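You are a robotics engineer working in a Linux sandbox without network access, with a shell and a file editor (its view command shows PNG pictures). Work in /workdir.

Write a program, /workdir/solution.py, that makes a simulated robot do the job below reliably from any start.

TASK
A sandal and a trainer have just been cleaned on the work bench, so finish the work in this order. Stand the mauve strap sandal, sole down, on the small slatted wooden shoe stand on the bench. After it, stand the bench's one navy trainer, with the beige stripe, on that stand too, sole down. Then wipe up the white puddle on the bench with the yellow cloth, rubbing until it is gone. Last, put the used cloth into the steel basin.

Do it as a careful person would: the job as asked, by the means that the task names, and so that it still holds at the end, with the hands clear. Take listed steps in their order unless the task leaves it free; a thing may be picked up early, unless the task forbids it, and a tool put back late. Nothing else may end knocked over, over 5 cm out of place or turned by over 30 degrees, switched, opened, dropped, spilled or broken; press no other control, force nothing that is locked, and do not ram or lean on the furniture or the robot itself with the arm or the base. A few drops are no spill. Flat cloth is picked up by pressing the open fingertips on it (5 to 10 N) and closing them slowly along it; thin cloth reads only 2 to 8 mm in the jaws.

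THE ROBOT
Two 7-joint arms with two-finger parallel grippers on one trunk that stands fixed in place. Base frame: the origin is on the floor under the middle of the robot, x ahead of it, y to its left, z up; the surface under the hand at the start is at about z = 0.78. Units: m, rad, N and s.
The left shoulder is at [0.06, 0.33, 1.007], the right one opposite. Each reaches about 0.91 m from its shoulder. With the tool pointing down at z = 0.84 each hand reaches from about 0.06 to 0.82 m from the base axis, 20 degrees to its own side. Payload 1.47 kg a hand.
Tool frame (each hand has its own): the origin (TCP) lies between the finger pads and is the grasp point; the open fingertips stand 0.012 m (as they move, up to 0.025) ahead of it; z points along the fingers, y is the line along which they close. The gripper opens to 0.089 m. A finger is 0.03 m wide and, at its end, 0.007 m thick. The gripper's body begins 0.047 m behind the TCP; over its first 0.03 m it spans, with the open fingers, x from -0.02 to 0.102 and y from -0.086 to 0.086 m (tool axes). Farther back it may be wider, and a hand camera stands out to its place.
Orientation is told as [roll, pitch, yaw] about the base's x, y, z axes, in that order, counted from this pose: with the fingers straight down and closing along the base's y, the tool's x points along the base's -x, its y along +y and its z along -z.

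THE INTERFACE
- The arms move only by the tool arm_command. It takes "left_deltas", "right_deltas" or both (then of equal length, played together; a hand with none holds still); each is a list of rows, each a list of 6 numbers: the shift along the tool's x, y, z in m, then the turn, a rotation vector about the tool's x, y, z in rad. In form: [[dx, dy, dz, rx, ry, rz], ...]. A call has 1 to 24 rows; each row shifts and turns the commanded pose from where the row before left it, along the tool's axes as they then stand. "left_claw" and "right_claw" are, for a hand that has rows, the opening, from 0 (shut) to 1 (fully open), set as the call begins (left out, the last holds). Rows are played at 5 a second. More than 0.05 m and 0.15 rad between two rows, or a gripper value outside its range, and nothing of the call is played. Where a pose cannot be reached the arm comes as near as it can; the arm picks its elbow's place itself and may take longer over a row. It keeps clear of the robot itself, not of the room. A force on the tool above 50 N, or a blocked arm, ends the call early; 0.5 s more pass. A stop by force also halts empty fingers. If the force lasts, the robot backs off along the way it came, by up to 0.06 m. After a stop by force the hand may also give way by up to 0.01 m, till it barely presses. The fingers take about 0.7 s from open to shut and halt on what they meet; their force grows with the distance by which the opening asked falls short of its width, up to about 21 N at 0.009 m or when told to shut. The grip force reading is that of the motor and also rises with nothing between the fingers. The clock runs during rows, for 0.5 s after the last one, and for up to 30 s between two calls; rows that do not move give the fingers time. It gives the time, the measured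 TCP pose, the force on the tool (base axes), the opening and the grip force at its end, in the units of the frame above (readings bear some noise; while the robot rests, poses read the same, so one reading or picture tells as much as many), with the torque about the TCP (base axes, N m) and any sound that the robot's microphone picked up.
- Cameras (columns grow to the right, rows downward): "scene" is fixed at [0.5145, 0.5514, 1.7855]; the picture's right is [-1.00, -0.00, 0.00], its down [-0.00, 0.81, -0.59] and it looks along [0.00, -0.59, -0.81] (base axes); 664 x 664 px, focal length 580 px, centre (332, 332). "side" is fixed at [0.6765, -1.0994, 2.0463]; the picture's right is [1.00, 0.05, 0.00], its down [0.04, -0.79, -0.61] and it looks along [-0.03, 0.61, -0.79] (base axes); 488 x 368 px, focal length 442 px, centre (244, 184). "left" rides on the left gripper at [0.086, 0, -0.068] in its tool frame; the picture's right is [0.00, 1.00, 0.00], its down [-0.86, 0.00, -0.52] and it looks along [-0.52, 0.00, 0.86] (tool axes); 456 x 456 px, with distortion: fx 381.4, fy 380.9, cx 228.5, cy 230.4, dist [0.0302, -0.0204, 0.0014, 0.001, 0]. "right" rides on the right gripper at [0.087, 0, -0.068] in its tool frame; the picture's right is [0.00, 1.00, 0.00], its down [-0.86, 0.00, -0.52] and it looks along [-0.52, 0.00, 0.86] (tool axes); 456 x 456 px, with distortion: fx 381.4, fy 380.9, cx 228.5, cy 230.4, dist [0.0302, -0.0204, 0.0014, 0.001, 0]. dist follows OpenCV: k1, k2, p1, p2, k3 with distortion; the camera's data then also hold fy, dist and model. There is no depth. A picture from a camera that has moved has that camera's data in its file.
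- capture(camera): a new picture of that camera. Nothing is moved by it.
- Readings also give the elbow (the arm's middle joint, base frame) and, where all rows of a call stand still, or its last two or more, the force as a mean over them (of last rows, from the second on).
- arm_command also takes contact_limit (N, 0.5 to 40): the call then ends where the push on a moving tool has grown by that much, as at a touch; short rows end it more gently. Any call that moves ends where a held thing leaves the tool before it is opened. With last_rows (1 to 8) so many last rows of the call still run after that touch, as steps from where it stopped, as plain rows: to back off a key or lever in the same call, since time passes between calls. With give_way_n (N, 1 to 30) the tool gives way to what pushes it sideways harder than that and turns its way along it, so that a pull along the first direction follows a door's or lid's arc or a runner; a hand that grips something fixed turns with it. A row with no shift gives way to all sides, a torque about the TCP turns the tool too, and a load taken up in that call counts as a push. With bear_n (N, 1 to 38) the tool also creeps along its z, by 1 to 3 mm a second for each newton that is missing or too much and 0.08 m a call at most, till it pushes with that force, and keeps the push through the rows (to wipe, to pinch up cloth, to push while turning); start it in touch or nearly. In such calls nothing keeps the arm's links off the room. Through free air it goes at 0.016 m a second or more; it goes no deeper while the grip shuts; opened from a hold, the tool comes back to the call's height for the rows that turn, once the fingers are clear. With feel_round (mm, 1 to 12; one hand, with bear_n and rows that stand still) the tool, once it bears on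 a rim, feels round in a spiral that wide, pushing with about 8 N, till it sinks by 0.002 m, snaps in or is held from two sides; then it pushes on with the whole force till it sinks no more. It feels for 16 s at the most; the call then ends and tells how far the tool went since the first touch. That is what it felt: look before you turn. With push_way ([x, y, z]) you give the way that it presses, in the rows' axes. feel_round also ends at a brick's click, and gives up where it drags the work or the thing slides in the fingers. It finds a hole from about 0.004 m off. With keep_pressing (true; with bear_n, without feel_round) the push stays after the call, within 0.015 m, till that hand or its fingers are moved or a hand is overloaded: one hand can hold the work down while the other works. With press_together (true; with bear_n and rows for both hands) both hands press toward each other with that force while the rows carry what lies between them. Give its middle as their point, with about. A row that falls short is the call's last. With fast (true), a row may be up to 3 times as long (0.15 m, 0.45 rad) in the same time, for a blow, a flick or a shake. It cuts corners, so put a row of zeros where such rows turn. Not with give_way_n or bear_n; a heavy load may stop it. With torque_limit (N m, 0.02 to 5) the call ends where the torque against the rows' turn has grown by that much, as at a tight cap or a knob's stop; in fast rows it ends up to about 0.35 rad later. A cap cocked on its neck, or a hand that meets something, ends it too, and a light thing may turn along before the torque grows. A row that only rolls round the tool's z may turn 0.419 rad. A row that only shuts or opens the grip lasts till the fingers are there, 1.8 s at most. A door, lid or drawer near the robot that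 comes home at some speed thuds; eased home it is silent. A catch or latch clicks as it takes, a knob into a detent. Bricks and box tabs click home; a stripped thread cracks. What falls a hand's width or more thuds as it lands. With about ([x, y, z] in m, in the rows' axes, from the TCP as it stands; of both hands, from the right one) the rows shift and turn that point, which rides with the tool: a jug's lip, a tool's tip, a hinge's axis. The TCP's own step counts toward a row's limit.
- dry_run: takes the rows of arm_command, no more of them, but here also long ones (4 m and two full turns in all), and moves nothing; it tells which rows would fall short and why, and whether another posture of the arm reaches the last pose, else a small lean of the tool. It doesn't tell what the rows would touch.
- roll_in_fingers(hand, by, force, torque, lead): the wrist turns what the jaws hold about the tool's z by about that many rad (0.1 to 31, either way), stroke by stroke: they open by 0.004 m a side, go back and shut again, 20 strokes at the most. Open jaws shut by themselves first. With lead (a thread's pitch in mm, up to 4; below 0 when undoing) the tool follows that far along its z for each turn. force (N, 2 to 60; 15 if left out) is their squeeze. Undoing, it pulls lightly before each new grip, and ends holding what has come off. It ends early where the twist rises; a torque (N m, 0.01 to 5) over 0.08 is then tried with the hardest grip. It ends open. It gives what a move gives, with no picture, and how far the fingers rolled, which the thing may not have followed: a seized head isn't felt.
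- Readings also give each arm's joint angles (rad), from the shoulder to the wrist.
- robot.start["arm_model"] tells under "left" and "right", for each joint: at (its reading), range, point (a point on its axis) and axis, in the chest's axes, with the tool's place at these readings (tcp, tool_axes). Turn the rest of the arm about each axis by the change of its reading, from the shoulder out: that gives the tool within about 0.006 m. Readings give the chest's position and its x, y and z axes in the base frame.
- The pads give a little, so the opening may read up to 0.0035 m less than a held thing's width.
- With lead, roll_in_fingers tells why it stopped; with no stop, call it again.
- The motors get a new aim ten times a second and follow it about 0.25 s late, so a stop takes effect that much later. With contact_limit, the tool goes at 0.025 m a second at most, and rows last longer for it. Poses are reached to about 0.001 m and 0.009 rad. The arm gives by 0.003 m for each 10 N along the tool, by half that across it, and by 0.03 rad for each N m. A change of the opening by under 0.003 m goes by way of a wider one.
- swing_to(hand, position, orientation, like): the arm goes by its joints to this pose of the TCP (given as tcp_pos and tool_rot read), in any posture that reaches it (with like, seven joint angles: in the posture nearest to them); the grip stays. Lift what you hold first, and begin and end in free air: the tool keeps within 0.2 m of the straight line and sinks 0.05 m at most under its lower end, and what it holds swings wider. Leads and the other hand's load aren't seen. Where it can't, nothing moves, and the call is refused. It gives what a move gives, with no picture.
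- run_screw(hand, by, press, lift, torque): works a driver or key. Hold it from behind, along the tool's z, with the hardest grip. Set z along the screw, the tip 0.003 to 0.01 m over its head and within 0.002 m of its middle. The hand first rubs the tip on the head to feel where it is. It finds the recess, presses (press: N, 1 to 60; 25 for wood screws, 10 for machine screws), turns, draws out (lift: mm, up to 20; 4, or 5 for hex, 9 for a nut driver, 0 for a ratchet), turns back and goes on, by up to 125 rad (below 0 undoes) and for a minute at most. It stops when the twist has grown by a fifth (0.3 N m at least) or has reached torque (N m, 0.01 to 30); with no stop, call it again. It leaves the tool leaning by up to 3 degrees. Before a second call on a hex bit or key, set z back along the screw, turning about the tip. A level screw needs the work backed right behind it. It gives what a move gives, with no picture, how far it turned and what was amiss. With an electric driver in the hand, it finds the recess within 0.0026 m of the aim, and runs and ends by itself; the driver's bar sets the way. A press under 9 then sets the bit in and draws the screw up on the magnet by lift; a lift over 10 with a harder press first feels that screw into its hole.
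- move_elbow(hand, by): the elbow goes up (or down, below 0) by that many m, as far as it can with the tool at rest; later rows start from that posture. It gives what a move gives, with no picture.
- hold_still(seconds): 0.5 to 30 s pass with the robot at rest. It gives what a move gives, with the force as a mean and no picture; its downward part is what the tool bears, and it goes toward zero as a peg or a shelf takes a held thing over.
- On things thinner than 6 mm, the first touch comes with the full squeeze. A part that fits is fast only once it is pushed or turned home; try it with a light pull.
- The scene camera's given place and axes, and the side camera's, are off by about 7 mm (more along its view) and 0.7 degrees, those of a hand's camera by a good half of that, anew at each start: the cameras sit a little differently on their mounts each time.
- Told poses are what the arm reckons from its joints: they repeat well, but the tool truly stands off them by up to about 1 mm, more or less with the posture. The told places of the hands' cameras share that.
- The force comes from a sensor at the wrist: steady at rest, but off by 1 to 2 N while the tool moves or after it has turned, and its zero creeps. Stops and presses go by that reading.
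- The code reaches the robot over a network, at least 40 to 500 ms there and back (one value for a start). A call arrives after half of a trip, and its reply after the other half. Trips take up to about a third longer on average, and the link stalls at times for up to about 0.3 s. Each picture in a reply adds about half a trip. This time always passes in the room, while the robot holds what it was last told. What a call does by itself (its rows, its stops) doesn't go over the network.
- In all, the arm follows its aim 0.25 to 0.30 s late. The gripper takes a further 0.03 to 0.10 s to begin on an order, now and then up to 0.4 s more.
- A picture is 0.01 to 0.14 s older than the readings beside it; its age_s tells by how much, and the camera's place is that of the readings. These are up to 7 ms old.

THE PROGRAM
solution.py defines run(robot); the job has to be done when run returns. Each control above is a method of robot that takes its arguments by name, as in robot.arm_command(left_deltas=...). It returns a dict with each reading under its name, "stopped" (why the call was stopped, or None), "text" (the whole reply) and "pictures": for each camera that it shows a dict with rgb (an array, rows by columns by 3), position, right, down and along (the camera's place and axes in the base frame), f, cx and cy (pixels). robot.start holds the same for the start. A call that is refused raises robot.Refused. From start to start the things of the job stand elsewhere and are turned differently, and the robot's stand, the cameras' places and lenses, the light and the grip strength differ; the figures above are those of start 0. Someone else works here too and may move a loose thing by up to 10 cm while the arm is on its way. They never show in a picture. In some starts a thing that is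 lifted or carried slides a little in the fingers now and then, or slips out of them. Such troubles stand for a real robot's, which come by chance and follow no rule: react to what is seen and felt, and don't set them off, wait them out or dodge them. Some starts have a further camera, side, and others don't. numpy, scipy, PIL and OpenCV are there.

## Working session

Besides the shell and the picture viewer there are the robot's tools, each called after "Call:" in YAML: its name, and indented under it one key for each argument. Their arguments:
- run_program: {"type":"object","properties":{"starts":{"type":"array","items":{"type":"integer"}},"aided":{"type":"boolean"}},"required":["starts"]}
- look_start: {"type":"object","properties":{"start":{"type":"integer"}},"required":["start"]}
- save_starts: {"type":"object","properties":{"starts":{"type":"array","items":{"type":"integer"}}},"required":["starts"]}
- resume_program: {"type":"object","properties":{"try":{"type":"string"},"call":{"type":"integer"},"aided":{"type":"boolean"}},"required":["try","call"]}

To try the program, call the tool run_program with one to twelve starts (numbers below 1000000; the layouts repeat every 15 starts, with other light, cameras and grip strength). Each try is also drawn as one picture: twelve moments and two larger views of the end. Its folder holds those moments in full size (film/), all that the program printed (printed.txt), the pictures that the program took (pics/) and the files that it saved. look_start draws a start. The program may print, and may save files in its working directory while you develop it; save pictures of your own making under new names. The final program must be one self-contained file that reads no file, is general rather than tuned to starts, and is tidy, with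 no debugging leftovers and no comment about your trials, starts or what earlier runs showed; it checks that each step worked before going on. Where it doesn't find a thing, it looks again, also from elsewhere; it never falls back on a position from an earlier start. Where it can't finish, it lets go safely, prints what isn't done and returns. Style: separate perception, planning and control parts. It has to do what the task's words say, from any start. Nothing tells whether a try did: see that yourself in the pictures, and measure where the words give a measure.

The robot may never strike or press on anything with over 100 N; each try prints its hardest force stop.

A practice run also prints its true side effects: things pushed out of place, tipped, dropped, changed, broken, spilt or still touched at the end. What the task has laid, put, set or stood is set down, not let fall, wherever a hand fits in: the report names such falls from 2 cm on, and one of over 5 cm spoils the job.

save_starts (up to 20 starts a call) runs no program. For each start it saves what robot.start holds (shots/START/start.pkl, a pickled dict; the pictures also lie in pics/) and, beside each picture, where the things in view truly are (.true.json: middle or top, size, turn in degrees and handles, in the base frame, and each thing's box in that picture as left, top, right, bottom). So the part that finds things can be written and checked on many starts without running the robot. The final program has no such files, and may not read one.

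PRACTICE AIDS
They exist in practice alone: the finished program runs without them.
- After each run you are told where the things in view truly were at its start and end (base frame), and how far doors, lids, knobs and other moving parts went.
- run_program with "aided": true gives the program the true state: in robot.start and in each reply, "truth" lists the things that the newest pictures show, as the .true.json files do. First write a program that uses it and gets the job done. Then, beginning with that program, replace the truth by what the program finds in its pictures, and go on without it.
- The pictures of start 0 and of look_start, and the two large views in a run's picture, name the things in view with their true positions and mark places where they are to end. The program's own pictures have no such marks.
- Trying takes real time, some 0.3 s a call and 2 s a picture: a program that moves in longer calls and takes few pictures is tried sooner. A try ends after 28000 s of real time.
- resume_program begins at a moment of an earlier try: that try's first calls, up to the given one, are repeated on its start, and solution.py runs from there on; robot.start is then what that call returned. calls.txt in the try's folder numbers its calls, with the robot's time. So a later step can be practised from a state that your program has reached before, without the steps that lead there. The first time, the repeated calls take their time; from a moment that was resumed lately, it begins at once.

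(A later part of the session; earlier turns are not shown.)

Call:
run_program:
  starts: [101,102,103,104,105,106,107,108,109,110,111,112]
  aided: true

```text
start 101: the program ran to its end; ended at 101 s after 44 calls; force stops 0; side effects: none; picture: runs/008_start101/film.png
truly, at the start (base frame, m): mauve sandal middle [0.598, 0.314, 0.798], turned -55.0 degrees; slatted shoe stand top [0.707, -0.075, 0.846], turned -90.0 degrees; navy trainer middle [0.45, 0.11, 0.836], turned -90.0 degrees; yellow cloth middle [0.475, -0.225, 0.796], its own corners [[0.395, -0.21, 0.781], [0.469, -0.279, 0.78], [0.572, -0.262, 0.815], [0.449, -0.177, 0.802]], 21% lying open; steel basin middle [0.615, -0.438, 0.819], turned 91.0 degrees; sandal heel strap middle [0.529, 0.268, 0.819], its own corners [[0.542, 0.323, 0.807], [0.586, 0.26, 0.807], [0.586, 0.26, 0.829], [0.542, 0.323, 0.829]], 25% lying open; sandal instep strap middle [0.576, 0.307, 0.843], its own corners [[0.545, 0.325, 0.804], [0.59, 0.263, 0.804], [0.614, 0.28, 0.804], [0.57, 0.343, 0.804]], 52% lying open
truly, at the end (base frame, m): mauve sandal middle [0.705, 0.053, 0.864], turned -90.0 degrees; slatted shoe stand top [0.707, -0.075, 0.846], turned -90.0 degrees; navy trainer middle [0.705, -0.172, 0.902], turned -90.0 degrees; yellow cloth middle [0.475, -0.225, 0.796], its own corners [[0.395, -0.21, 0.781], [0.469, -0.279, 0.78], [0.572, -0.262, 0.815], [0.449, -0.177, 0.802]], 21% lying open; steel basin middle [0.615, -0.438, 0.819], turned 91.0 degrees
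truly, parts that move: small spray bottle trigger turns from 0 (shut) to 20 (open) degrees: -0 at the start, -0 to -0 on the way, -0 at the end
Not done: (dev) shoes only

start 102: the program ran to its end; ended at 92 s after 45 calls; force stops 0; side effects: none; picture: runs/008_start102/film.png
truly, at the start (base frame, m): mauve sandal middle [0.644, 0.631, 0.798], turned 180.0 degrees; slatted shoe stand top [0.607, 0.225, 0.846], turned -90.0 degrees; navy trainer middle [0.35, 0.41, 0.836], turned -90.0 degrees; yellow cloth middle [0.375, 0.075, 0.796], its own corners [[0.295, 0.09, 0.781], [0.369, 0.021, 0.78], [0.472, 0.038, 0.815], [0.349, 0.123, 0.802]], 21% lying open; steel basin middle [0.693, -0.255, 0.819], turned 54.0 degrees; slatted shoe stand middle [0.607, 0.225, 0.813], turned -90.0 degrees; crumb of dried mud middle [0.465, -0.32, 0.786], turned -50.0 degrees; crumb of dried mud middle [0.478, -0.369, 0.785], turned -10.0 degrees
truly, at the end (base frame, m): mauve sandal middle [0.606, 0.126, 0.864], turned 84.0 degrees; slatted shoe stand top [0.607, 0.225, 0.846], turned -90.0 degrees; navy trainer middle [0.606, 0.361, 0.902], turned -90.0 degrees; yellow cloth middle [0.375, 0.075, 0.796], its own corners [[0.295, 0.09, 0.781], [0.369, 0.021, 0.78], [0.472, 0.038, 0.815], [0.349, 0.123, 0.802]], 21% lying open; steel basin middle [0.693, -0.255, 0.819], turned 54.0 degrees
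truly, parts that move: small spray bottle trigger turns from 0 (shut) to 20 (open) degrees: -0 at the start, -0 to -0 on the way, -0 at the end
Not done: (dev) shoes only

start 103: the program ran to its end; ended at 94 s after 43 calls; force stops 0; side effects: none; picture: runs/008_start103/film.png
truly, at the start (base frame, m): mauve sandal middle [0.453, 0.509, 0.798], turned 153.0 degrees; slatted shoe stand top [0.607, 0.125, 0.846], turned -90.0 degrees; navy trainer middle [0.35, 0.31, 0.836], turned -90.0 degrees; yellow cloth middle [0.375, -0.025, 0.796], its own corners [[0.295, -0.01, 0.781], [0.369, -0.079, 0.78], [0.472, -0.062, 0.815], [0.349, 0.023, 0.802]], 21% lying open; steel basin middle [0.748, -0.303, 0.819], turned 93.0 degrees; sandal toe strap middle [0.428, 0.46, 0.814], its own corners [[0.478, 0.452, 0.786], [0.393, 0.496, 0.786], [0.378, 0.467, 0.786], [0.463, 0.424, 0.786]], 73% lying open; sandal instep strap middle [0.469, 0.525, 0.843], its own corners [[0.505, 0.523, 0.804], [0.437, 0.558, 0.804], [0.423, 0.531, 0.804], [0.491, 0.497, 0.804]], 52% lying open; slatted shoe stand middle [0.607, 0.125, 0.813], turned -90.0 degrees; sandal heel strap middle [0.493, 0.582, 0.818], its own corners [[0.507, 0.527, 0.807], [0.439, 0.562, 0.807], [0.439, 0.562, 0.829], [0.507, 0.527, 0.829]], 26% lying open
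truly, at the end (base frame, m): mauve sandal middle [0.608, 0.258, 0.864], turned 87.0 degrees; slatted shoe stand top [0.607, 0.125, 0.846], turned -90.0 degrees; navy trainer middle [0.609, -0.001, 0.902], turned -90.0 degrees; yellow cloth middle [0.375, -0.025, 0.796], its own corners [[0.295, -0.01, 0.781], [0.369, -0.079, 0.78], [0.472, -0.062, 0.815], [0.349, 0.023, 0.802]], 21% lying open; steel basin middle [0.748, -0.303, 0.819], turned 93.0 degrees
truly, parts that move: small spray bottle trigger turns from 0 (shut) to 20 (open) degrees: -0 at the start, -0 to -0 on the way, -0 at the end
Not done: (dev) shoes only

start 104: the program ran to its end; ended at 116 s after 46 calls; force stops 0; side effects: none; picture: runs/008_start104/film.png
truly, at the start (base frame, m): mauve sandal middle [0.629, 0.378, 0.798], turned -74.0 degrees; slatted shoe stand top [0.707, -0.075, 0.846], turned -90.0 degrees; navy trainer middle [0.45, 0.11, 0.836], turned -90.0 degrees; yellow cloth middle [0.475, -0.225, 0.796], its own corners [[0.395, -0.21, 0.781], [0.469, -0.279, 0.78], [0.572, -0.262, 0.815], [0.449, -0.177, 0.802]], 21% lying open; steel basin middle [0.783, -0.598, 0.819], turned 139.0 degrees; sandal heel strap middle [0.548, 0.357, 0.819], its own corners [[0.579, 0.405, 0.807], [0.6, 0.331, 0.807], [0.6, 0.331, 0.829], [0.579, 0.405, 0.829]], 24% lying open
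truly, at the end (base frame, m): mauve sandal middle [0.706, 0.051, 0.864], turned -91.0 degrees; slatted shoe stand top [0.707, -0.075, 0.846], turned -90.0 degrees; navy trainer middle [0.703, -0.204, 0.902], turned -91.0 degrees; yellow cloth middle [0.475, -0.225, 0.796], its own corners [[0.395, -0.21, 0.781], [0.469, -0.279, 0.78], [0.572, -0.262, 0.815], [0.449, -0.177, 0.802]], 21% lying open; steel basin middle [0.783, -0.598, 0.819], turned 139.0 degrees
truly, parts that move: small spray bottle trigger turns from 0 (shut) to 20 (open) degrees: -0 at the start, -0 to -0 on the way, -0 at the end
Not done: (dev) shoes only

start 105: the program ran to its end; ended at 106 s after 44 calls; force stops 0; side effects: none; picture: runs/008_start105/film.png
truly, at the start (base frame, m): mauve sandal middle [0.595, 0.291, 0.798], turned 78.0 degrees; slatted shoe stand top [0.657, -0.025, 0.846], turned -90.0 degrees; navy trainer middle [0.4, 0.16, 0.836], turned -90.0 degrees; yellow cloth middle [0.425, -0.175, 0.796], its own corners [[0.345, -0.16, 0.781], [0.419, -0.229, 0.78], [0.522, -0.212, 0.815], [0.399, -0.127, 0.802]], 21% lying open; steel basin middle [0.74, -0.509, 0.819], turned -119.0 degrees; sandal toe strap middle [0.541, 0.302, 0.814], its own corners [[0.547, 0.252, 0.786], [0.567, 0.346, 0.786], [0.535, 0.352, 0.786], [0.516, 0.259, 0.786]], 70% lying open; sandal instep strap middle [0.615, 0.279, 0.843], its own corners [[0.623, 0.244, 0.804], [0.638, 0.319, 0.804], [0.609, 0.326, 0.804], [0.593, 0.251, 0.804]], 51% lying open; slatted shoe stand middle [0.657, -0.025, 0.813], turned -90.0 degrees
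truly, at the end (base frame, m): mauve sandal middle [0.657, 0.109, 0.864], turned 97.0 degrees; slatted shoe stand top [0.657, -0.025, 0.846], turned -90.0 degrees; navy trainer middle [0.658, -0.151, 0.902], turned -90.0 degrees; yellow cloth middle [0.425, -0.175, 0.796], its own corners [[0.345, -0.16, 0.781], [0.419, -0.229, 0.78], [0.522, -0.212, 0.815], [0.399, -0.127, 0.802]], 21% lying open; steel basin middle [0.74, -0.509, 0.819], turned -119.0 degrees; crumb of dried mud middle [0.506, -0.647, 0.787], turned 30.0 degrees
truly, parts that move: small spray bottle trigger turns from 0 (shut) to 20 (open) degrees: -0 at the start, -0 to -0 on the way, -0 at the end
Not done: (dev) shoes only

start 106: the program ran to its end; ended at 90 s after 43 calls; force stops 0; side effects: none; picture: runs/008_start106/film.png
truly, at the start (base frame, m): mauve sandal middle [0.461, 0.556, 0.798], turned 81.0 degrees; slatted shoe stand top [0.607, 0.225, 0.846], turned -90.0 degrees; navy trainer middle [0.35, 0.41, 0.836], turned -90.0 degrees; yellow cloth middle [0.375, 0.075, 0.796], its own corners [[0.295, 0.09, 0.781], [0.369, 0.021, 0.78], [0.472, 0.038, 0.815], [0.349, 0.123, 0.802]], 21% lying open; steel basin middle [0.761, -0.252, 0.819], turned -153.0 degrees; sandal instep strap middle [0.481, 0.545, 0.843], its own corners [[0.491, 0.511, 0.804], [0.503, 0.586, 0.804], [0.473, 0.591, 0.804], [0.461, 0.516, 0.804]], 51% lying open; sandal toe strap middle [0.407, 0.565, 0.814], its own corners [[0.415, 0.515, 0.786], [0.43, 0.609, 0.786], [0.399, 0.614, 0.786], [0.383, 0.52, 0.786]], 71% lying open; slatted shoe stand middle [0.607, 0.225, 0.813], turned -90.0 degrees; sandal heel strap middle [0.543, 0.54, 0.818], its own corners [[0.495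, 0.51, 0.807], [0.507, 0.586, 0.807], [0.507, 0.586, 0.829], [0.495, 0.51, 0.829]], 24% lying open
truly, at the end (base frame, m): mauve sandal middle [0.605, 0.358, 0.864], turned 92.0 degrees; slatted shoe stand top [0.607, 0.225, 0.846], turned -90.0 degrees; navy trainer middle [0.606, 0.098, 0.902], turned -90.0 degrees; yellow cloth middle [0.375, 0.075, 0.796], its own corners [[0.295, 0.09, 0.781], [0.369, 0.021, 0.78], [0.472, 0.038, 0.815], [0.349, 0.123, 0.802]], 21% lying open; steel basin middle [0.761, -0.252, 0.819], turned -153.0 degrees
truly, parts that move: small spray bottle trigger turns from 0 (shut) to 20 (open) degrees: -0 at the start, -0 to -0 on the way, -0 at the end; left bench drawer slides from 0 (shut) to 320 (open) mm: 0 at the start, 0 to 0 on the way, 0 at the end
Not done: (dev) shoes only

start 107: the program ran to its end; ended at 103 s after 44 calls; force stops 0; side effects: none; picture: runs/008_start107/film.png
truly, at the start (base frame, m): mauve sandal middle [0.597, 0.295, 0.798], turned 103.0 degrees; slatted shoe stand top [0.707, -0.175, 0.846], turned -90.0 degrees; navy trainer middle [0.45, 0.01, 0.836], turned -90.0 degrees; yellow cloth middle [0.475, -0.325, 0.796], its own corners [[0.395, -0.31, 0.781], [0.469, -0.379, 0.78], [0.572, -0.362, 0.815], [0.449, -0.277, 0.802]], 21% lying open; steel basin middle [0.779, -0.585, 0.819], turned 28.0 degrees; sandal toe strap middle [0.543, 0.283, 0.814], its own corners [[0.569, 0.24, 0.786], [0.548, 0.333, 0.786], [0.517, 0.326, 0.786], [0.538, 0.233, 0.786]], 71% lying open; sandal instep strap middle [0.62, 0.293, 0.843], its own corners [[0.641, 0.264, 0.804], [0.625, 0.339, 0.804], [0.595, 0.332, 0.804], [0.612, 0.257, 0.804]], 52% lying open
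truly, at the end (base frame, m): mauve sandal middle [0.714, -0.021, 0.864], turned 90.0 degrees; slatted shoe stand top [0.707, -0.175, 0.846], turned -90.0 degrees; navy trainer middle [0.7, -0.3, 0.902], turned -90.0 degrees; yellow cloth middle [0.475, -0.325, 0.796], its own corners [[0.395, -0.31, 0.781], [0.469, -0.379, 0.78], [0.572, -0.362, 0.815], [0.449, -0.277, 0.802]], 21% lying open; steel basin middle [0.779, -0.585, 0.819], turned 28.0 degrees
truly, parts that move: small spray bottle trigger turns from 0 (shut) to 20 (open) degrees: -0 at the start, -0 to -0 on the way, -0 at the end
Not done: (dev) shoes only

start 108: the program ran to its end; ended at 106 s after 45 calls; force stops 0; side effects: none; picture: runs/008_start108/film.png
truly, at the start (base frame, m): mauve sandal middle [0.561, 0.224, 0.798], turned 91.0 degrees; slatted shoe stand top [0.657, -0.125, 0.846], turned -90.0 degrees; navy trainer middle [0.4, 0.06, 0.836], turned -90.0 degrees; yellow cloth middle [0.425, -0.275, 0.796], its own corners [[0.345, -0.26, 0.781], [0.419, -0.329, 0.78], [0.522, -0.312, 0.815], [0.399, -0.227, 0.802]], 21% lying open; steel basin middle [0.514, -0.505, 0.819], turned -1.0 degrees; sandal toe strap middle [0.506, 0.223, 0.814], its own corners [[0.523, 0.176, 0.786], [0.521, 0.271, 0.786], [0.489, 0.27, 0.786], [0.491, 0.175, 0.786]], 70% lying open; sandal instep strap middle [0.583, 0.217, 0.843], its own corners [[0.598, 0.185, 0.804], [0.597, 0.261, 0.804], [0.567, 0.261, 0.804], [0.568, 0.184, 0.804]], 53% lying open
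truly, at the end (base frame, m): mauve sandal middle [0.661, 0.005, 0.864], turned 91.0 degrees; slatted shoe stand top [0.657, -0.125, 0.846], turned -90.0 degrees; navy trainer middle [0.658, -0.25, 0.902], turned -89.0 degrees; yellow cloth middle [0.425, -0.275, 0.796], its own corners [[0.345, -0.26, 0.781], [0.419, -0.329, 0.78], [0.522, -0.312, 0.815], [0.399, -0.227, 0.802]], 21% lying open; steel basin middle [0.514, -0.505, 0.819], turned -1.0 degrees
truly, parts that move: small spray bottle trigger turns from 0 (shut) to 20 (open) degrees: -0 at the start, -0 to -0 on the way, -0 at the end
Not done: (dev) shoes only

start 109: the program ran to its end; ended at 109 s after 45 calls; force stops 0; side effects: none; picture: runs/008_start109/film.png
truly, at the start (base frame, m): mauve sandal middle [0.591, 0.305, 0.798], turned 88.0 degrees; slatted shoe stand top [0.757, -0.025, 0.846], turned -90.0 degrees; navy trainer middle [0.5, 0.16, 0.836], turned -90.0 degrees; yellow cloth middle [0.525, -0.175, 0.796], its own corners [[0.445, -0.16, 0.781], [0.519, -0.229, 0.78], [0.622, -0.212, 0.815], [0.499, -0.127, 0.802]], 21% lying open; steel basin middle [0.626, -0.399, 0.819], turned 7.0 degrees; sandal toe strap middle [0.536, 0.307, 0.814], its own corners [[0.55, 0.259, 0.786], [0.554, 0.354, 0.786], [0.522, 0.355, 0.786], [0.518, 0.26, 0.786]], 70% lying open; sandal instep strap middle [0.612, 0.297, 0.843], its own corners [[0.626, 0.264, 0.804], [0.629, 0.34, 0.804], [0.599, 0.341, 0.804], [0.596, 0.265, 0.804]], 51% lying open; sandal heel strap middle [0.674, 0.299, 0.818], its own corners [[0.63, 0.264, 0.807], [0.633, 0.34, 0.807], [0.633, 0.34, 0.829], [0.63, 0.264, 0.829]], 24% lying open
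truly, at the end (base frame, m): mauve sandal middle [0.764, 0.105, 0.864], turned 92.0 degrees; slatted shoe stand top [0.757, -0.025, 0.846], turned -90.0 degrees; navy trainer middle [0.756, -0.15, 0.902], turned -89.0 degrees; yellow cloth middle [0.525, -0.175, 0.796], its own corners [[0.445, -0.16, 0.781], [0.519, -0.229, 0.78], [0.622, -0.212, 0.815], [0.499, -0.127, 0.802]], 21% lying open; steel basin middle [0.626, -0.399, 0.819], turned 7.0 degrees
truly, parts that move: small spray bottle trigger turns from 0 (shut) to 20 (open) degrees: -0 at the start, -0 to -0 on the way, -0 at the end
Not done: (dev) shoes only

start 110: the program ran to its end; ended at 129 s after 56 calls; force stops 0; side effects: none; picture: runs/008_start110/film.png
truly, at the start (base frame, m): mauve sandal middle [0.768, 0.291, 0.798], turned 99.0 degrees; slatted shoe stand top [0.857, -0.025, 0.846], turned -90.0 degrees; navy trainer middle [0.6, 0.16, 0.836], turned -90.0 degrees; yellow cloth middle [0.625, -0.175, 0.796], its own corners [[0.545, -0.161, 0.781], [0.619, -0.229, 0.78], [0.722, -0.212, 0.815], [0.599, -0.127, 0.802]], 21% lying open; steel basin middle [0.714, -0.407, 0.819], turned 179.0 degrees; black school shoe middle [0.811, 0.587, 0.822], turned -89.0 degrees; black school shoe middle [0.822, 0.701, 0.823], turned -87.0 degrees
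truly, at the end (base frame, m): mauve sandal middle [0.852, 0.104, 0.864], turned 86.0 degrees; slatted shoe stand top [0.857, -0.025, 0.846], turned -90.0 degrees; navy trainer middle [0.838, -0.173, 0.902], turned -90.0 degrees; yellow cloth middle [0.625, -0.175, 0.796], its own corners [[0.545, -0.161, 0.781], [0.619, -0.229, 0.78], [0.722, -0.212, 0.815], [0.599, -0.127, 0.802]], 21% lying open; steel basin middle [0.714, -0.407, 0.819], turned 179.0 degrees
truly, parts that move: small spray bottle trigger turns from 0 (shut) to 20 (open) degrees: -0 at the start, -0 to -0 on the way, -0 at the end; right bench drawer slides from 0 (shut) to 320 (open) mm: 0 at the start, 0 to 0 on the way, 0 at the end
Not done: (dev) shoes only

start 111: the program ran to its end; ended at 101 s after 52 calls; force stops 0; side effects: none; picture: runs/008_start111/film.png
truly, at the start (base frame, m): mauve sandal middle [0.467, 0.627, 0.798], turned -153.0 degrees; slatted shoe stand top [0.607, 0.225, 0.846], turned -90.0 degrees; navy trainer middle [0.35, 0.41, 0.836], turned -90.0 degrees; yellow cloth middle [0.375, 0.075, 0.796], its own corners [[0.295, 0.09, 0.781], [0.369, 0.021, 0.78], [0.472, 0.038, 0.815], [0.349, 0.123, 0.802]], 21% lying open; steel basin middle [0.793, -0.17, 0.819], turned 92.0 degrees; slatted shoe stand middle [0.607, 0.225, 0.813], turned -90.0 degrees; sandal toe strap middle [0.492, 0.578, 0.814], its own corners [[0.527, 0.614, 0.786], [0.442, 0.57, 0.786], [0.457, 0.542, 0.786], [0.542, 0.585, 0.786]], 73% lying open
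truly, at the end (base frame, m): mauve sandal middle [0.609, 0.355, 0.864], turned 83.0 degrees; slatted shoe stand top [0.607, 0.225, 0.846], turned -90.0 degrees; navy trainer middle [0.603, 0.104, 0.902], turned -90.0 degrees; yellow cloth middle [0.375, 0.075, 0.796], its own corners [[0.295, 0.09, 0.781], [0.369, 0.021, 0.78], [0.472, 0.038, 0.815], [0.349, 0.123, 0.802]], 21% lying open; steel basin middle [0.793, -0.17, 0.819], turned 92.0 degrees
truly, parts that move: small spray bottle trigger turns from 0 (shut) to 20 (open) degrees: -0 at the start, -0 to -0 on the way, -0 at the end
Not done: (dev) shoes only

start 112: the program ran to its end; ended at 161 s after 70 calls; force stops 0; side effects: none; picture: runs/008_start112/film.png
truly, at the start (base frame, m): mauve sandal middle [0.616, 0.183, 0.798], turned -99.0 degrees; slatted shoe stand top [0.707, -0.175, 0.846], turned -90.0 degrees; navy trainer middle [0.45, 0.01, 0.836], turned -90.0 degrees; yellow cloth middle [0.475, -0.325, 0.796], its own corners [[0.395, -0.31, 0.781], [0.469, -0.379, 0.78], [0.572, -0.362, 0.815], [0.449, -0.277, 0.802]], 21% lying open; steel basin middle [0.828, -0.595, 0.819], turned -131.0 degrees; sandal instep strap middle [0.596, 0.195, 0.843], its own corners [[0.586, 0.229, 0.804], [0.574, 0.153, 0.804], [0.604, 0.148, 0.804], [0.616, 0.224, 0.804]], 52% lying open; sandal heel strap middle [0.534, 0.199, 0.818], its own corners [[0.582, 0.229, 0.807], [0.571, 0.153, 0.807], [0.571, 0.153, 0.829], [0.582, 0.229, 0.829]], 23% lying open; sandal toe strap middle [0.671, 0.176, 0.814], its own corners [[0.662, 0.225, 0.786], [0.648, 0.131, 0.786], [0.679, 0.126, 0.786], [0.693, 0.22, 0.786]], 70% lying open; slatted shoe stand middle [0.707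, -0.175, 0.813], turned -90.0 degrees
truly, at the end (base frame, m): mauve sandal middle [0.711, -0.027, 0.864], turned -90.0 degrees; slatted shoe stand top [0.707, -0.175, 0.846], turned -90.0 degrees; navy trainer middle [0.709, -0.306, 0.902], turned -90.0 degrees; yellow cloth middle [0.475, -0.325, 0.796], its own corners [[0.395, -0.31, 0.781], [0.469, -0.379, 0.78], [0.572, -0.362, 0.815], [0.449, -0.277, 0.802]], 21% lying open; steel basin middle [0.828, -0.595, 0.819], turned -131.0 degrees
truly, parts that move: small spray bottle trigger turns from 0 (shut) to 20 (open) degrees: -0 at the start, -0 to -0 on the way, -0 at the end
Not done: (dev) shoes only
```

```bash
cd /workdir; ls; wc -l src/*.py; cat dev/build.sh; cat dev/debug_tail.py; cat dev/shoes_only.py; ls runs | tail -30
```

```text
__pycache__
dev
pics
runs
shots
solution.py
src
start0
view
   97 src/00_head.py
  108 src/10_models.py
  384 src/20_perception.py
  329 src/30_planning.py
  101 src/40_control.py
  342 src/50_job.py
 1361 total
#!/bin/bash
cd /workdir; cat src/*.py dev/debug_tail.py $1 > solution.py; python3 -m py_compile solution.py

# ---- DEV ONLY
import pickle as _pk, traceback as _tb
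_LOG = {'pics': [], 'truth': None, 'rig': None}
_NAMES={'sandal':'mauve sandal','trainer':'navy trainer','shoe stand':'slatted shoe stand','basin':'steel basin'}
_LINES=[]
def _pr(*a): _LINES.append(' '.join(str(x) for x in a))
def _fmt(w, thing=None):
    if isinstance(w, Thing): return w.name
    if isinstance(w, Sighting):
        s = f'{np.round(w.pose.p,3)} {np.degrees(w.pose.heading):.0f}deg m{w.match:.2f} k{w.mark:.2f} a{w.apart:.2f} s{w.seen:.2f}'
        t = {x['name']: x for x in _LOG['truth'] or []}.get(_NAMES[thing.name]) if thing else None
        if t:
            c = t.get('centre', t.get('top')); tp = upright((c[0], c[1], t.get('foot_top_z', [0.78])[0]), np.radians(t['yaw'] + (0 if thing is STAND else 90)))
            s += f" ERR {np.round(tp.into(w.pose.p)*1000)} {np.degrees(wrap(w.pose.heading-tp.heading)):.0f} tilt {t.get('tilt')}"
        return s
    if isinstance(w, Transfer):
        sw, hd = swing_and_heading(w.hold.R)
        return f'{w.hand} hold hd {np.degrees(hd):.0f} lean {np.round(np.degrees(sw[1]))}>{np.round(np.degrees(swing_and_heading(w.release.R)[0][1]))} slot {np.round(w.slot.p,3)} {np.degrees(w.slot.heading):.0f} cost {w.cost:.2f}'
    if isinstance(w, np.ndarray): return str(np.round(w, 3))
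    if isinstance(w, float): return f'{w:.4f}'
    return str(w)
def note(*words):
    th = next((w for w in words if isinstance(w, Thing)), None)
    _pr(f"[{_LOG['t']:.0f}]", *[_fmt(w, th) for w in words])
class _Spy:
    def __init__(s, r): s._r = r; s.start = r.start; s.Refused = r.Refused; _LOG['truth'] = r.start.get('truth'); _LOG['t'] = 0; s.last = r.start
    def __getattr__(s, n):
        f = getattr(s._r, n)
        def g(**k):
            o = f(**k)
            if o.get('truth'): _LOG['truth'] = o['truth']
            if 'time' in o: _LOG['t'] = o['time']; s.last = o
            if n == 'capture':
                p = dict(o['pictures'][k['camera']]); p['cam'] = k['camera']; p['truth'] = o.get('truth')
                p['state'] = {a: v for a, v in s.last.items() if a not in ('pictures', 'arm_model', 'truth', 'text')}
                _LOG['pics'].append(p); _pr(f"   pic {len(_LOG['pics'])-1} {k['camera']}")
            else:
                h = k.get('hand') or ('left' if 'left_deltas' in k else 'right')
                odd = [f'{a}: {v}' for a, v in o.items() if 'reach' in a or 'short' in a]
                opts = {a: v for a, v in k.items() if 'deltas' not in a and a != 'push_way'}
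                if 'time' in o: _pr(f"      {o['time']:.0f} {n[:4]} {h[0]} {opts or ''} p{o[h+'_tcp_pos']} w{o[h+'_gripper_width']} F{o[h+'_contact_force']} q{o[h+'_joint angles']}", ('STOP ' + o['stopped'][:90]) if o['stopped'] else '', odd or '')
            return o
        return g
_run = run
def run(robot):
    try: _run(_Spy(robot))
    except Exception: print('CRASH', _tb.format_exc())
    _pk.dump(_LOG['pics'], open('pics.pkl', 'wb'))
    open('log.txt','w').write('\n'.join(_LINES)+'\n')

def _stop(self): raise GiveUp('(dev) shoes only')
Job.wipe = _stop
002_start0
003_start0
004_start0
005_start0
005_start1
006_start12
006_start2
006_start5
006_start6
006_start7
006_start8
007_start19
007_start20
007_start22
007_start23
007_start24
007_start26
008_start101
008_start102
008_start103
008_start104
008_start105
008_start106
008_start107
008_start108
008_start109
008_start110
008_start111
008_start112
```

```bash
cd /workdir; cat src/00_head.py src/10_models.py
```

```text
"""Stand the sandal and the trainer on the shoe stand, wipe up the puddle, put the cloth in the basin.

The parts, in order: geometry, models of the things, perception, planning, control, the job.
Units are m, rad, N and s, in the robot's base frame unless said otherwise.
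"""
from dataclasses import dataclass, replace
from itertools import product

import cv2
import numpy as np
from scipy.spatial import cKDTree
from scipy.spatial.transform import Rotation

BENCH_Z = 0.78
HANDS = ("left", "right")
SHOULDER = {"left": np.array([0.06, 0.33, 1.007]), "right": np.array([0.06, -0.33, 1.007])}
WORK_AREA = ((0.15, 1.1), (-0.9, 0.9))
UP = np.array([0.0, 0.0, 1.0])


class GiveUp(Exception):
    """A step cannot be finished."""


# ======================================================================== geometry

def wrap(angle):
    return (angle + np.pi) % (2 * np.pi) - np.pi


def turn(vector):
    return Rotation.from_rotvec(vector).as_matrix()


def level(heading):
    return np.array([np.cos(heading), np.sin(heading), 0.0])


def bearing(vector):
    return float(np.arctan2(vector[1], vector[0]))


@dataclass(frozen=True)
class Pose:
    """A frame: its origin p, and its axes as the columns of R."""
    p: np.ndarray
    R: np.ndarray

    def __matmul__(self, other):
        return Pose(self.p + self.R @ other.p, self.R @ other.R)

    def inverse(self):
        return Pose(-self.R.T @ self.p, self.R.T)

    def out(self, points):
        return np.asarray(points) @ self.R.T + self.p

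    def into(self, points):
        return (np.asarray(points) - self.p) @ self.R

    def shifted(self, shift):
        return Pose(self.p + shift, self.R)

    def at_height(self, z):
        return Pose(np.array([self.p[0], self.p[1], z]), self.R)

    @property
    def heading(self):
        return bearing(self.R[:, 0])


def upright(position, heading=0.0):
    return Pose(np.array(position, float), turn(heading * UP))


def tool_axes(heading, lean=0.0, toward=None):
    """Tool x along `heading`, the fingers leaning from straight down toward the heading `toward`."""
    swing = lean * level((heading if toward is None else toward) - np.pi / 2)
    return turn(swing) @ turn(heading * UP) @ np.diag([1.0, -1.0, -1.0])


def swing_and_heading(axes):
    """Split tool axes into the lean from straight down (a rotation vector) and the heading."""
    normal = np.cross(-UP, axes[:, 2])
    size = np.linalg.norm(normal)
    swing = normal * np.arctan2(size, -axes[2, 2]) / max(size, 1e-9)
    return swing, bearing(turn(-swing) @ axes[:, 0])


def box(x, y, z):
    return np.array(list(product(x, y, z)), float)


def ring(radius, z, count=28):
    angles = np.linspace(0, 2 * np.pi, count, endpoint=False)
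    return np.c_[radius * np.cos(angles), radius * np.sin(angles), np.full(count, z)]


# ======================================================================== models of the things
#
# A thing's frame has its origin under its middle, z up and x along it (a shoe's toe is at +x).
# Its shape is a list of convex pieces, each with the look it has in a picture.

@dataclass(frozen=True)
class Thing:
    name: str
    size: tuple
    pieces: list
    mark: str
    least_mark: float
    least_match: float
    good_match: float
    headings: tuple


def loft(sections):
    """Convex pieces between successive cross-sections."""
    return [np.vstack(pair) for pair in zip(sections, sections[1:])]


def section(x, *levels):
    """A cross-section at x, from (half width, height) pairs."""
    return np.array([(x, side * width, z) for width, z in levels for side in (-1, 1)])


def arch(x_from, x_to, path):
    return loft([np.array([(x_from, y, z), (x_to, y, z)]) for y, z in path])


SOLE_OUTLINE = [(-0.122, 0.004), (-0.112, 0.019), (-0.097, 0.029), (-0.075, 0.034), (-0.015, 0.035),
                (0.040, 0.044), (0.062, 0.044), (0.092, 0.034), (0.112, 0.019), (0.122, 0.004)]
TOE_STRAP = [(-0.047, 0.008), (-0.045, 0.030), (-0.022, 0.044), (0.022, 0.046), (0.045, 0.032), (0.047, 0.008)]
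INSTEP_STRAP = [(-0.037, 0.024), (-0.034, 0.055), (-0.014, 0.080), (0.016, 0.089), (0.040, 0.072), (0.039, 0.024)]
HEEL_STRAP = [(-0.040, -0.039), (-0.095, -0.033), (-0.120, -0.013), (-0.120, 0.016), (-0.095, 0.036), (-0.040, 0.040)]

SANDAL = Thing(
    "sandal", (0.244, 0.096, 0.09),
    [("footbed", piece) for piece in loft([section(x, (w, 0.014), (w, 0.017)) for x, w in SOLE_OUTLINE])]
    + [("strap", piece) for piece in arch(0.039, 0.071, TOE_STRAP) + arch(-0.037, -0.006, INSTEP_STRAP)
       + loft([np.array([(x, y, 0.027), (x, y, 0.049)]) for x, y in HEEL_STRAP])],
    "mauve", 0.2, 0.4, 0.73, tuple(np.arange(12) * np.pi / 6))

# x, then the upper's half width and height at the welt, at its shoulder and at its top
TRAINER_SECTIONS = [(-0.123, 0.022, 0.026, 0.016, 0.060, 0.004, 0.088),
                    (-0.106, 0.036, 0.032, 0.030, 0.060, 0.026, 0.104),
                    (-0.086, 0.037, 0.031, 0.038, 0.060, 0.040, 0.086),
                    (-0.019, 0.038, 0.026, 0.033, 0.059, 0.020, 0.095),
                    (0.036, 0.042, 0.028, 0.037, 0.050, 0.010, 0.078),
                    (0.072, 0.043, 0.028, 0.038, 0.043, 0.015, 0.060),
                    (0.109, 0.031, 0.026, 0.028, 0.035, 0.010, 0.046),
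                    (0.123, 0.014, 0.030, 0.012, 0.036, 0.004, 0.036)]

TRAINER = Thing(
    "trainer", (0.259, 0.091, 0.11),
    [("upper", piece) for piece in loft([section(row[0], row[1:3], row[3:5], row[5:7]) for row in TRAINER_SECTIONS])],
    "navy", 0.15, 0.4, 0.63, tuple(np.arange(12) * np.pi / 6))

STAND = Thing(
    "shoe stand", (0.43, 0.26, 0.066),
    [("slats", box((-0.215, 0.215), (-0.13, 0.13), (0.054, 0.066)))]
    + [("slats", box((-0.21, 0.21), (y - 0.011, y + 0.011), (0.03, 0.054))) for y in (-0.115, 0.115)],
    "red", 0.3, 0.2, 0.28, tuple(np.arange(6) * np.pi / 6))

BASIN_RADIUS = 0.122
BASIN = Thing("basin", (0.244, 0.244, 0.078), [("steel", ring(BASIN_RADIUS, 0.078))], "grey", 0.6, 0.4, 0.85, (0.0,))

FULL_OPENING = 0.0887
UPPER_ARM, FOREARM, FOREARM_CRANK = 0.2977, 0.3512, 0.2225
WRIST_BEHIND_TCP, WRIST_OFFSET = 0.247, 0.076
GRIPPER_BODY = [np.vstack([box((-0.022, 0.022), (-0.06, 0.0, 0.06), (-0.047, -0.07, -0.095)), ring(0.046, -0.12, 8)]),
                np.vstack([ring(0.046, z, 8) for z in (-0.12, -0.17, -0.22, -0.29)]),
                box((-0.062, -0.03), (-0.025, 0.025), (-0.13, -0.085)),
                box((0.07, 0.11), (-0.022, 0.022), (-0.10, -0.056))]


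def fingertip_length(width):
    """How far the fingertips stand ahead of the TCP; they swing forward as they close."""
    return 0.025 - 0.013 * (width / FULL_OPENING) ** 2


def finger_pieces(width):
    """The fingers and their knuckles, in the tool frame."""
    inner, tip = width / 2, fingertip_length(width)
    pieces = []
    for side in (-1, 1):
        pieces.append(np.vstack([box((-0.016, 0.016), (side * inner, side * (inner + 0.007)), (tip,)),
                                 box((-0.016, 0.016), (side * inner, side * (inner + 0.014)), (tip - 0.035,))]))
        pieces.append(np.vstack([box((-0.018, 0.018), (side * inner, side * (inner + 0.02)), (tip - 0.03,)),
                                 box((-0.018, 0.018), (side * inner, side * (inner + 0.041)), (-0.05, -0.077))]))
    return pieces


def wrist_point(hand, tool):
    along = tool.R[:, 2]
    behind = tool.p - WRIST_BEHIND_TCP * along
    outward = level(bearing(behind - SHOULDER[hand]))
    outward -= (outward @ along) * along
    return behind - WRIST_OFFSET * outward / np.linalg.norm(outward)



def arm_pieces(hand, tool, elbow):
    joints = [SHOULDER[hand] - 0.3 * UP, SHOULDER[hand], elbow, wrist_point(hand, tool), tool.out((0, 0, -WRIST_BEHIND_TCP))]
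    cube = box(*[(-0.055, 0.055)] * 3)
    return [np.vstack([a + cube, b + cube]) for a, b in zip(joints, joints[1:])]
```

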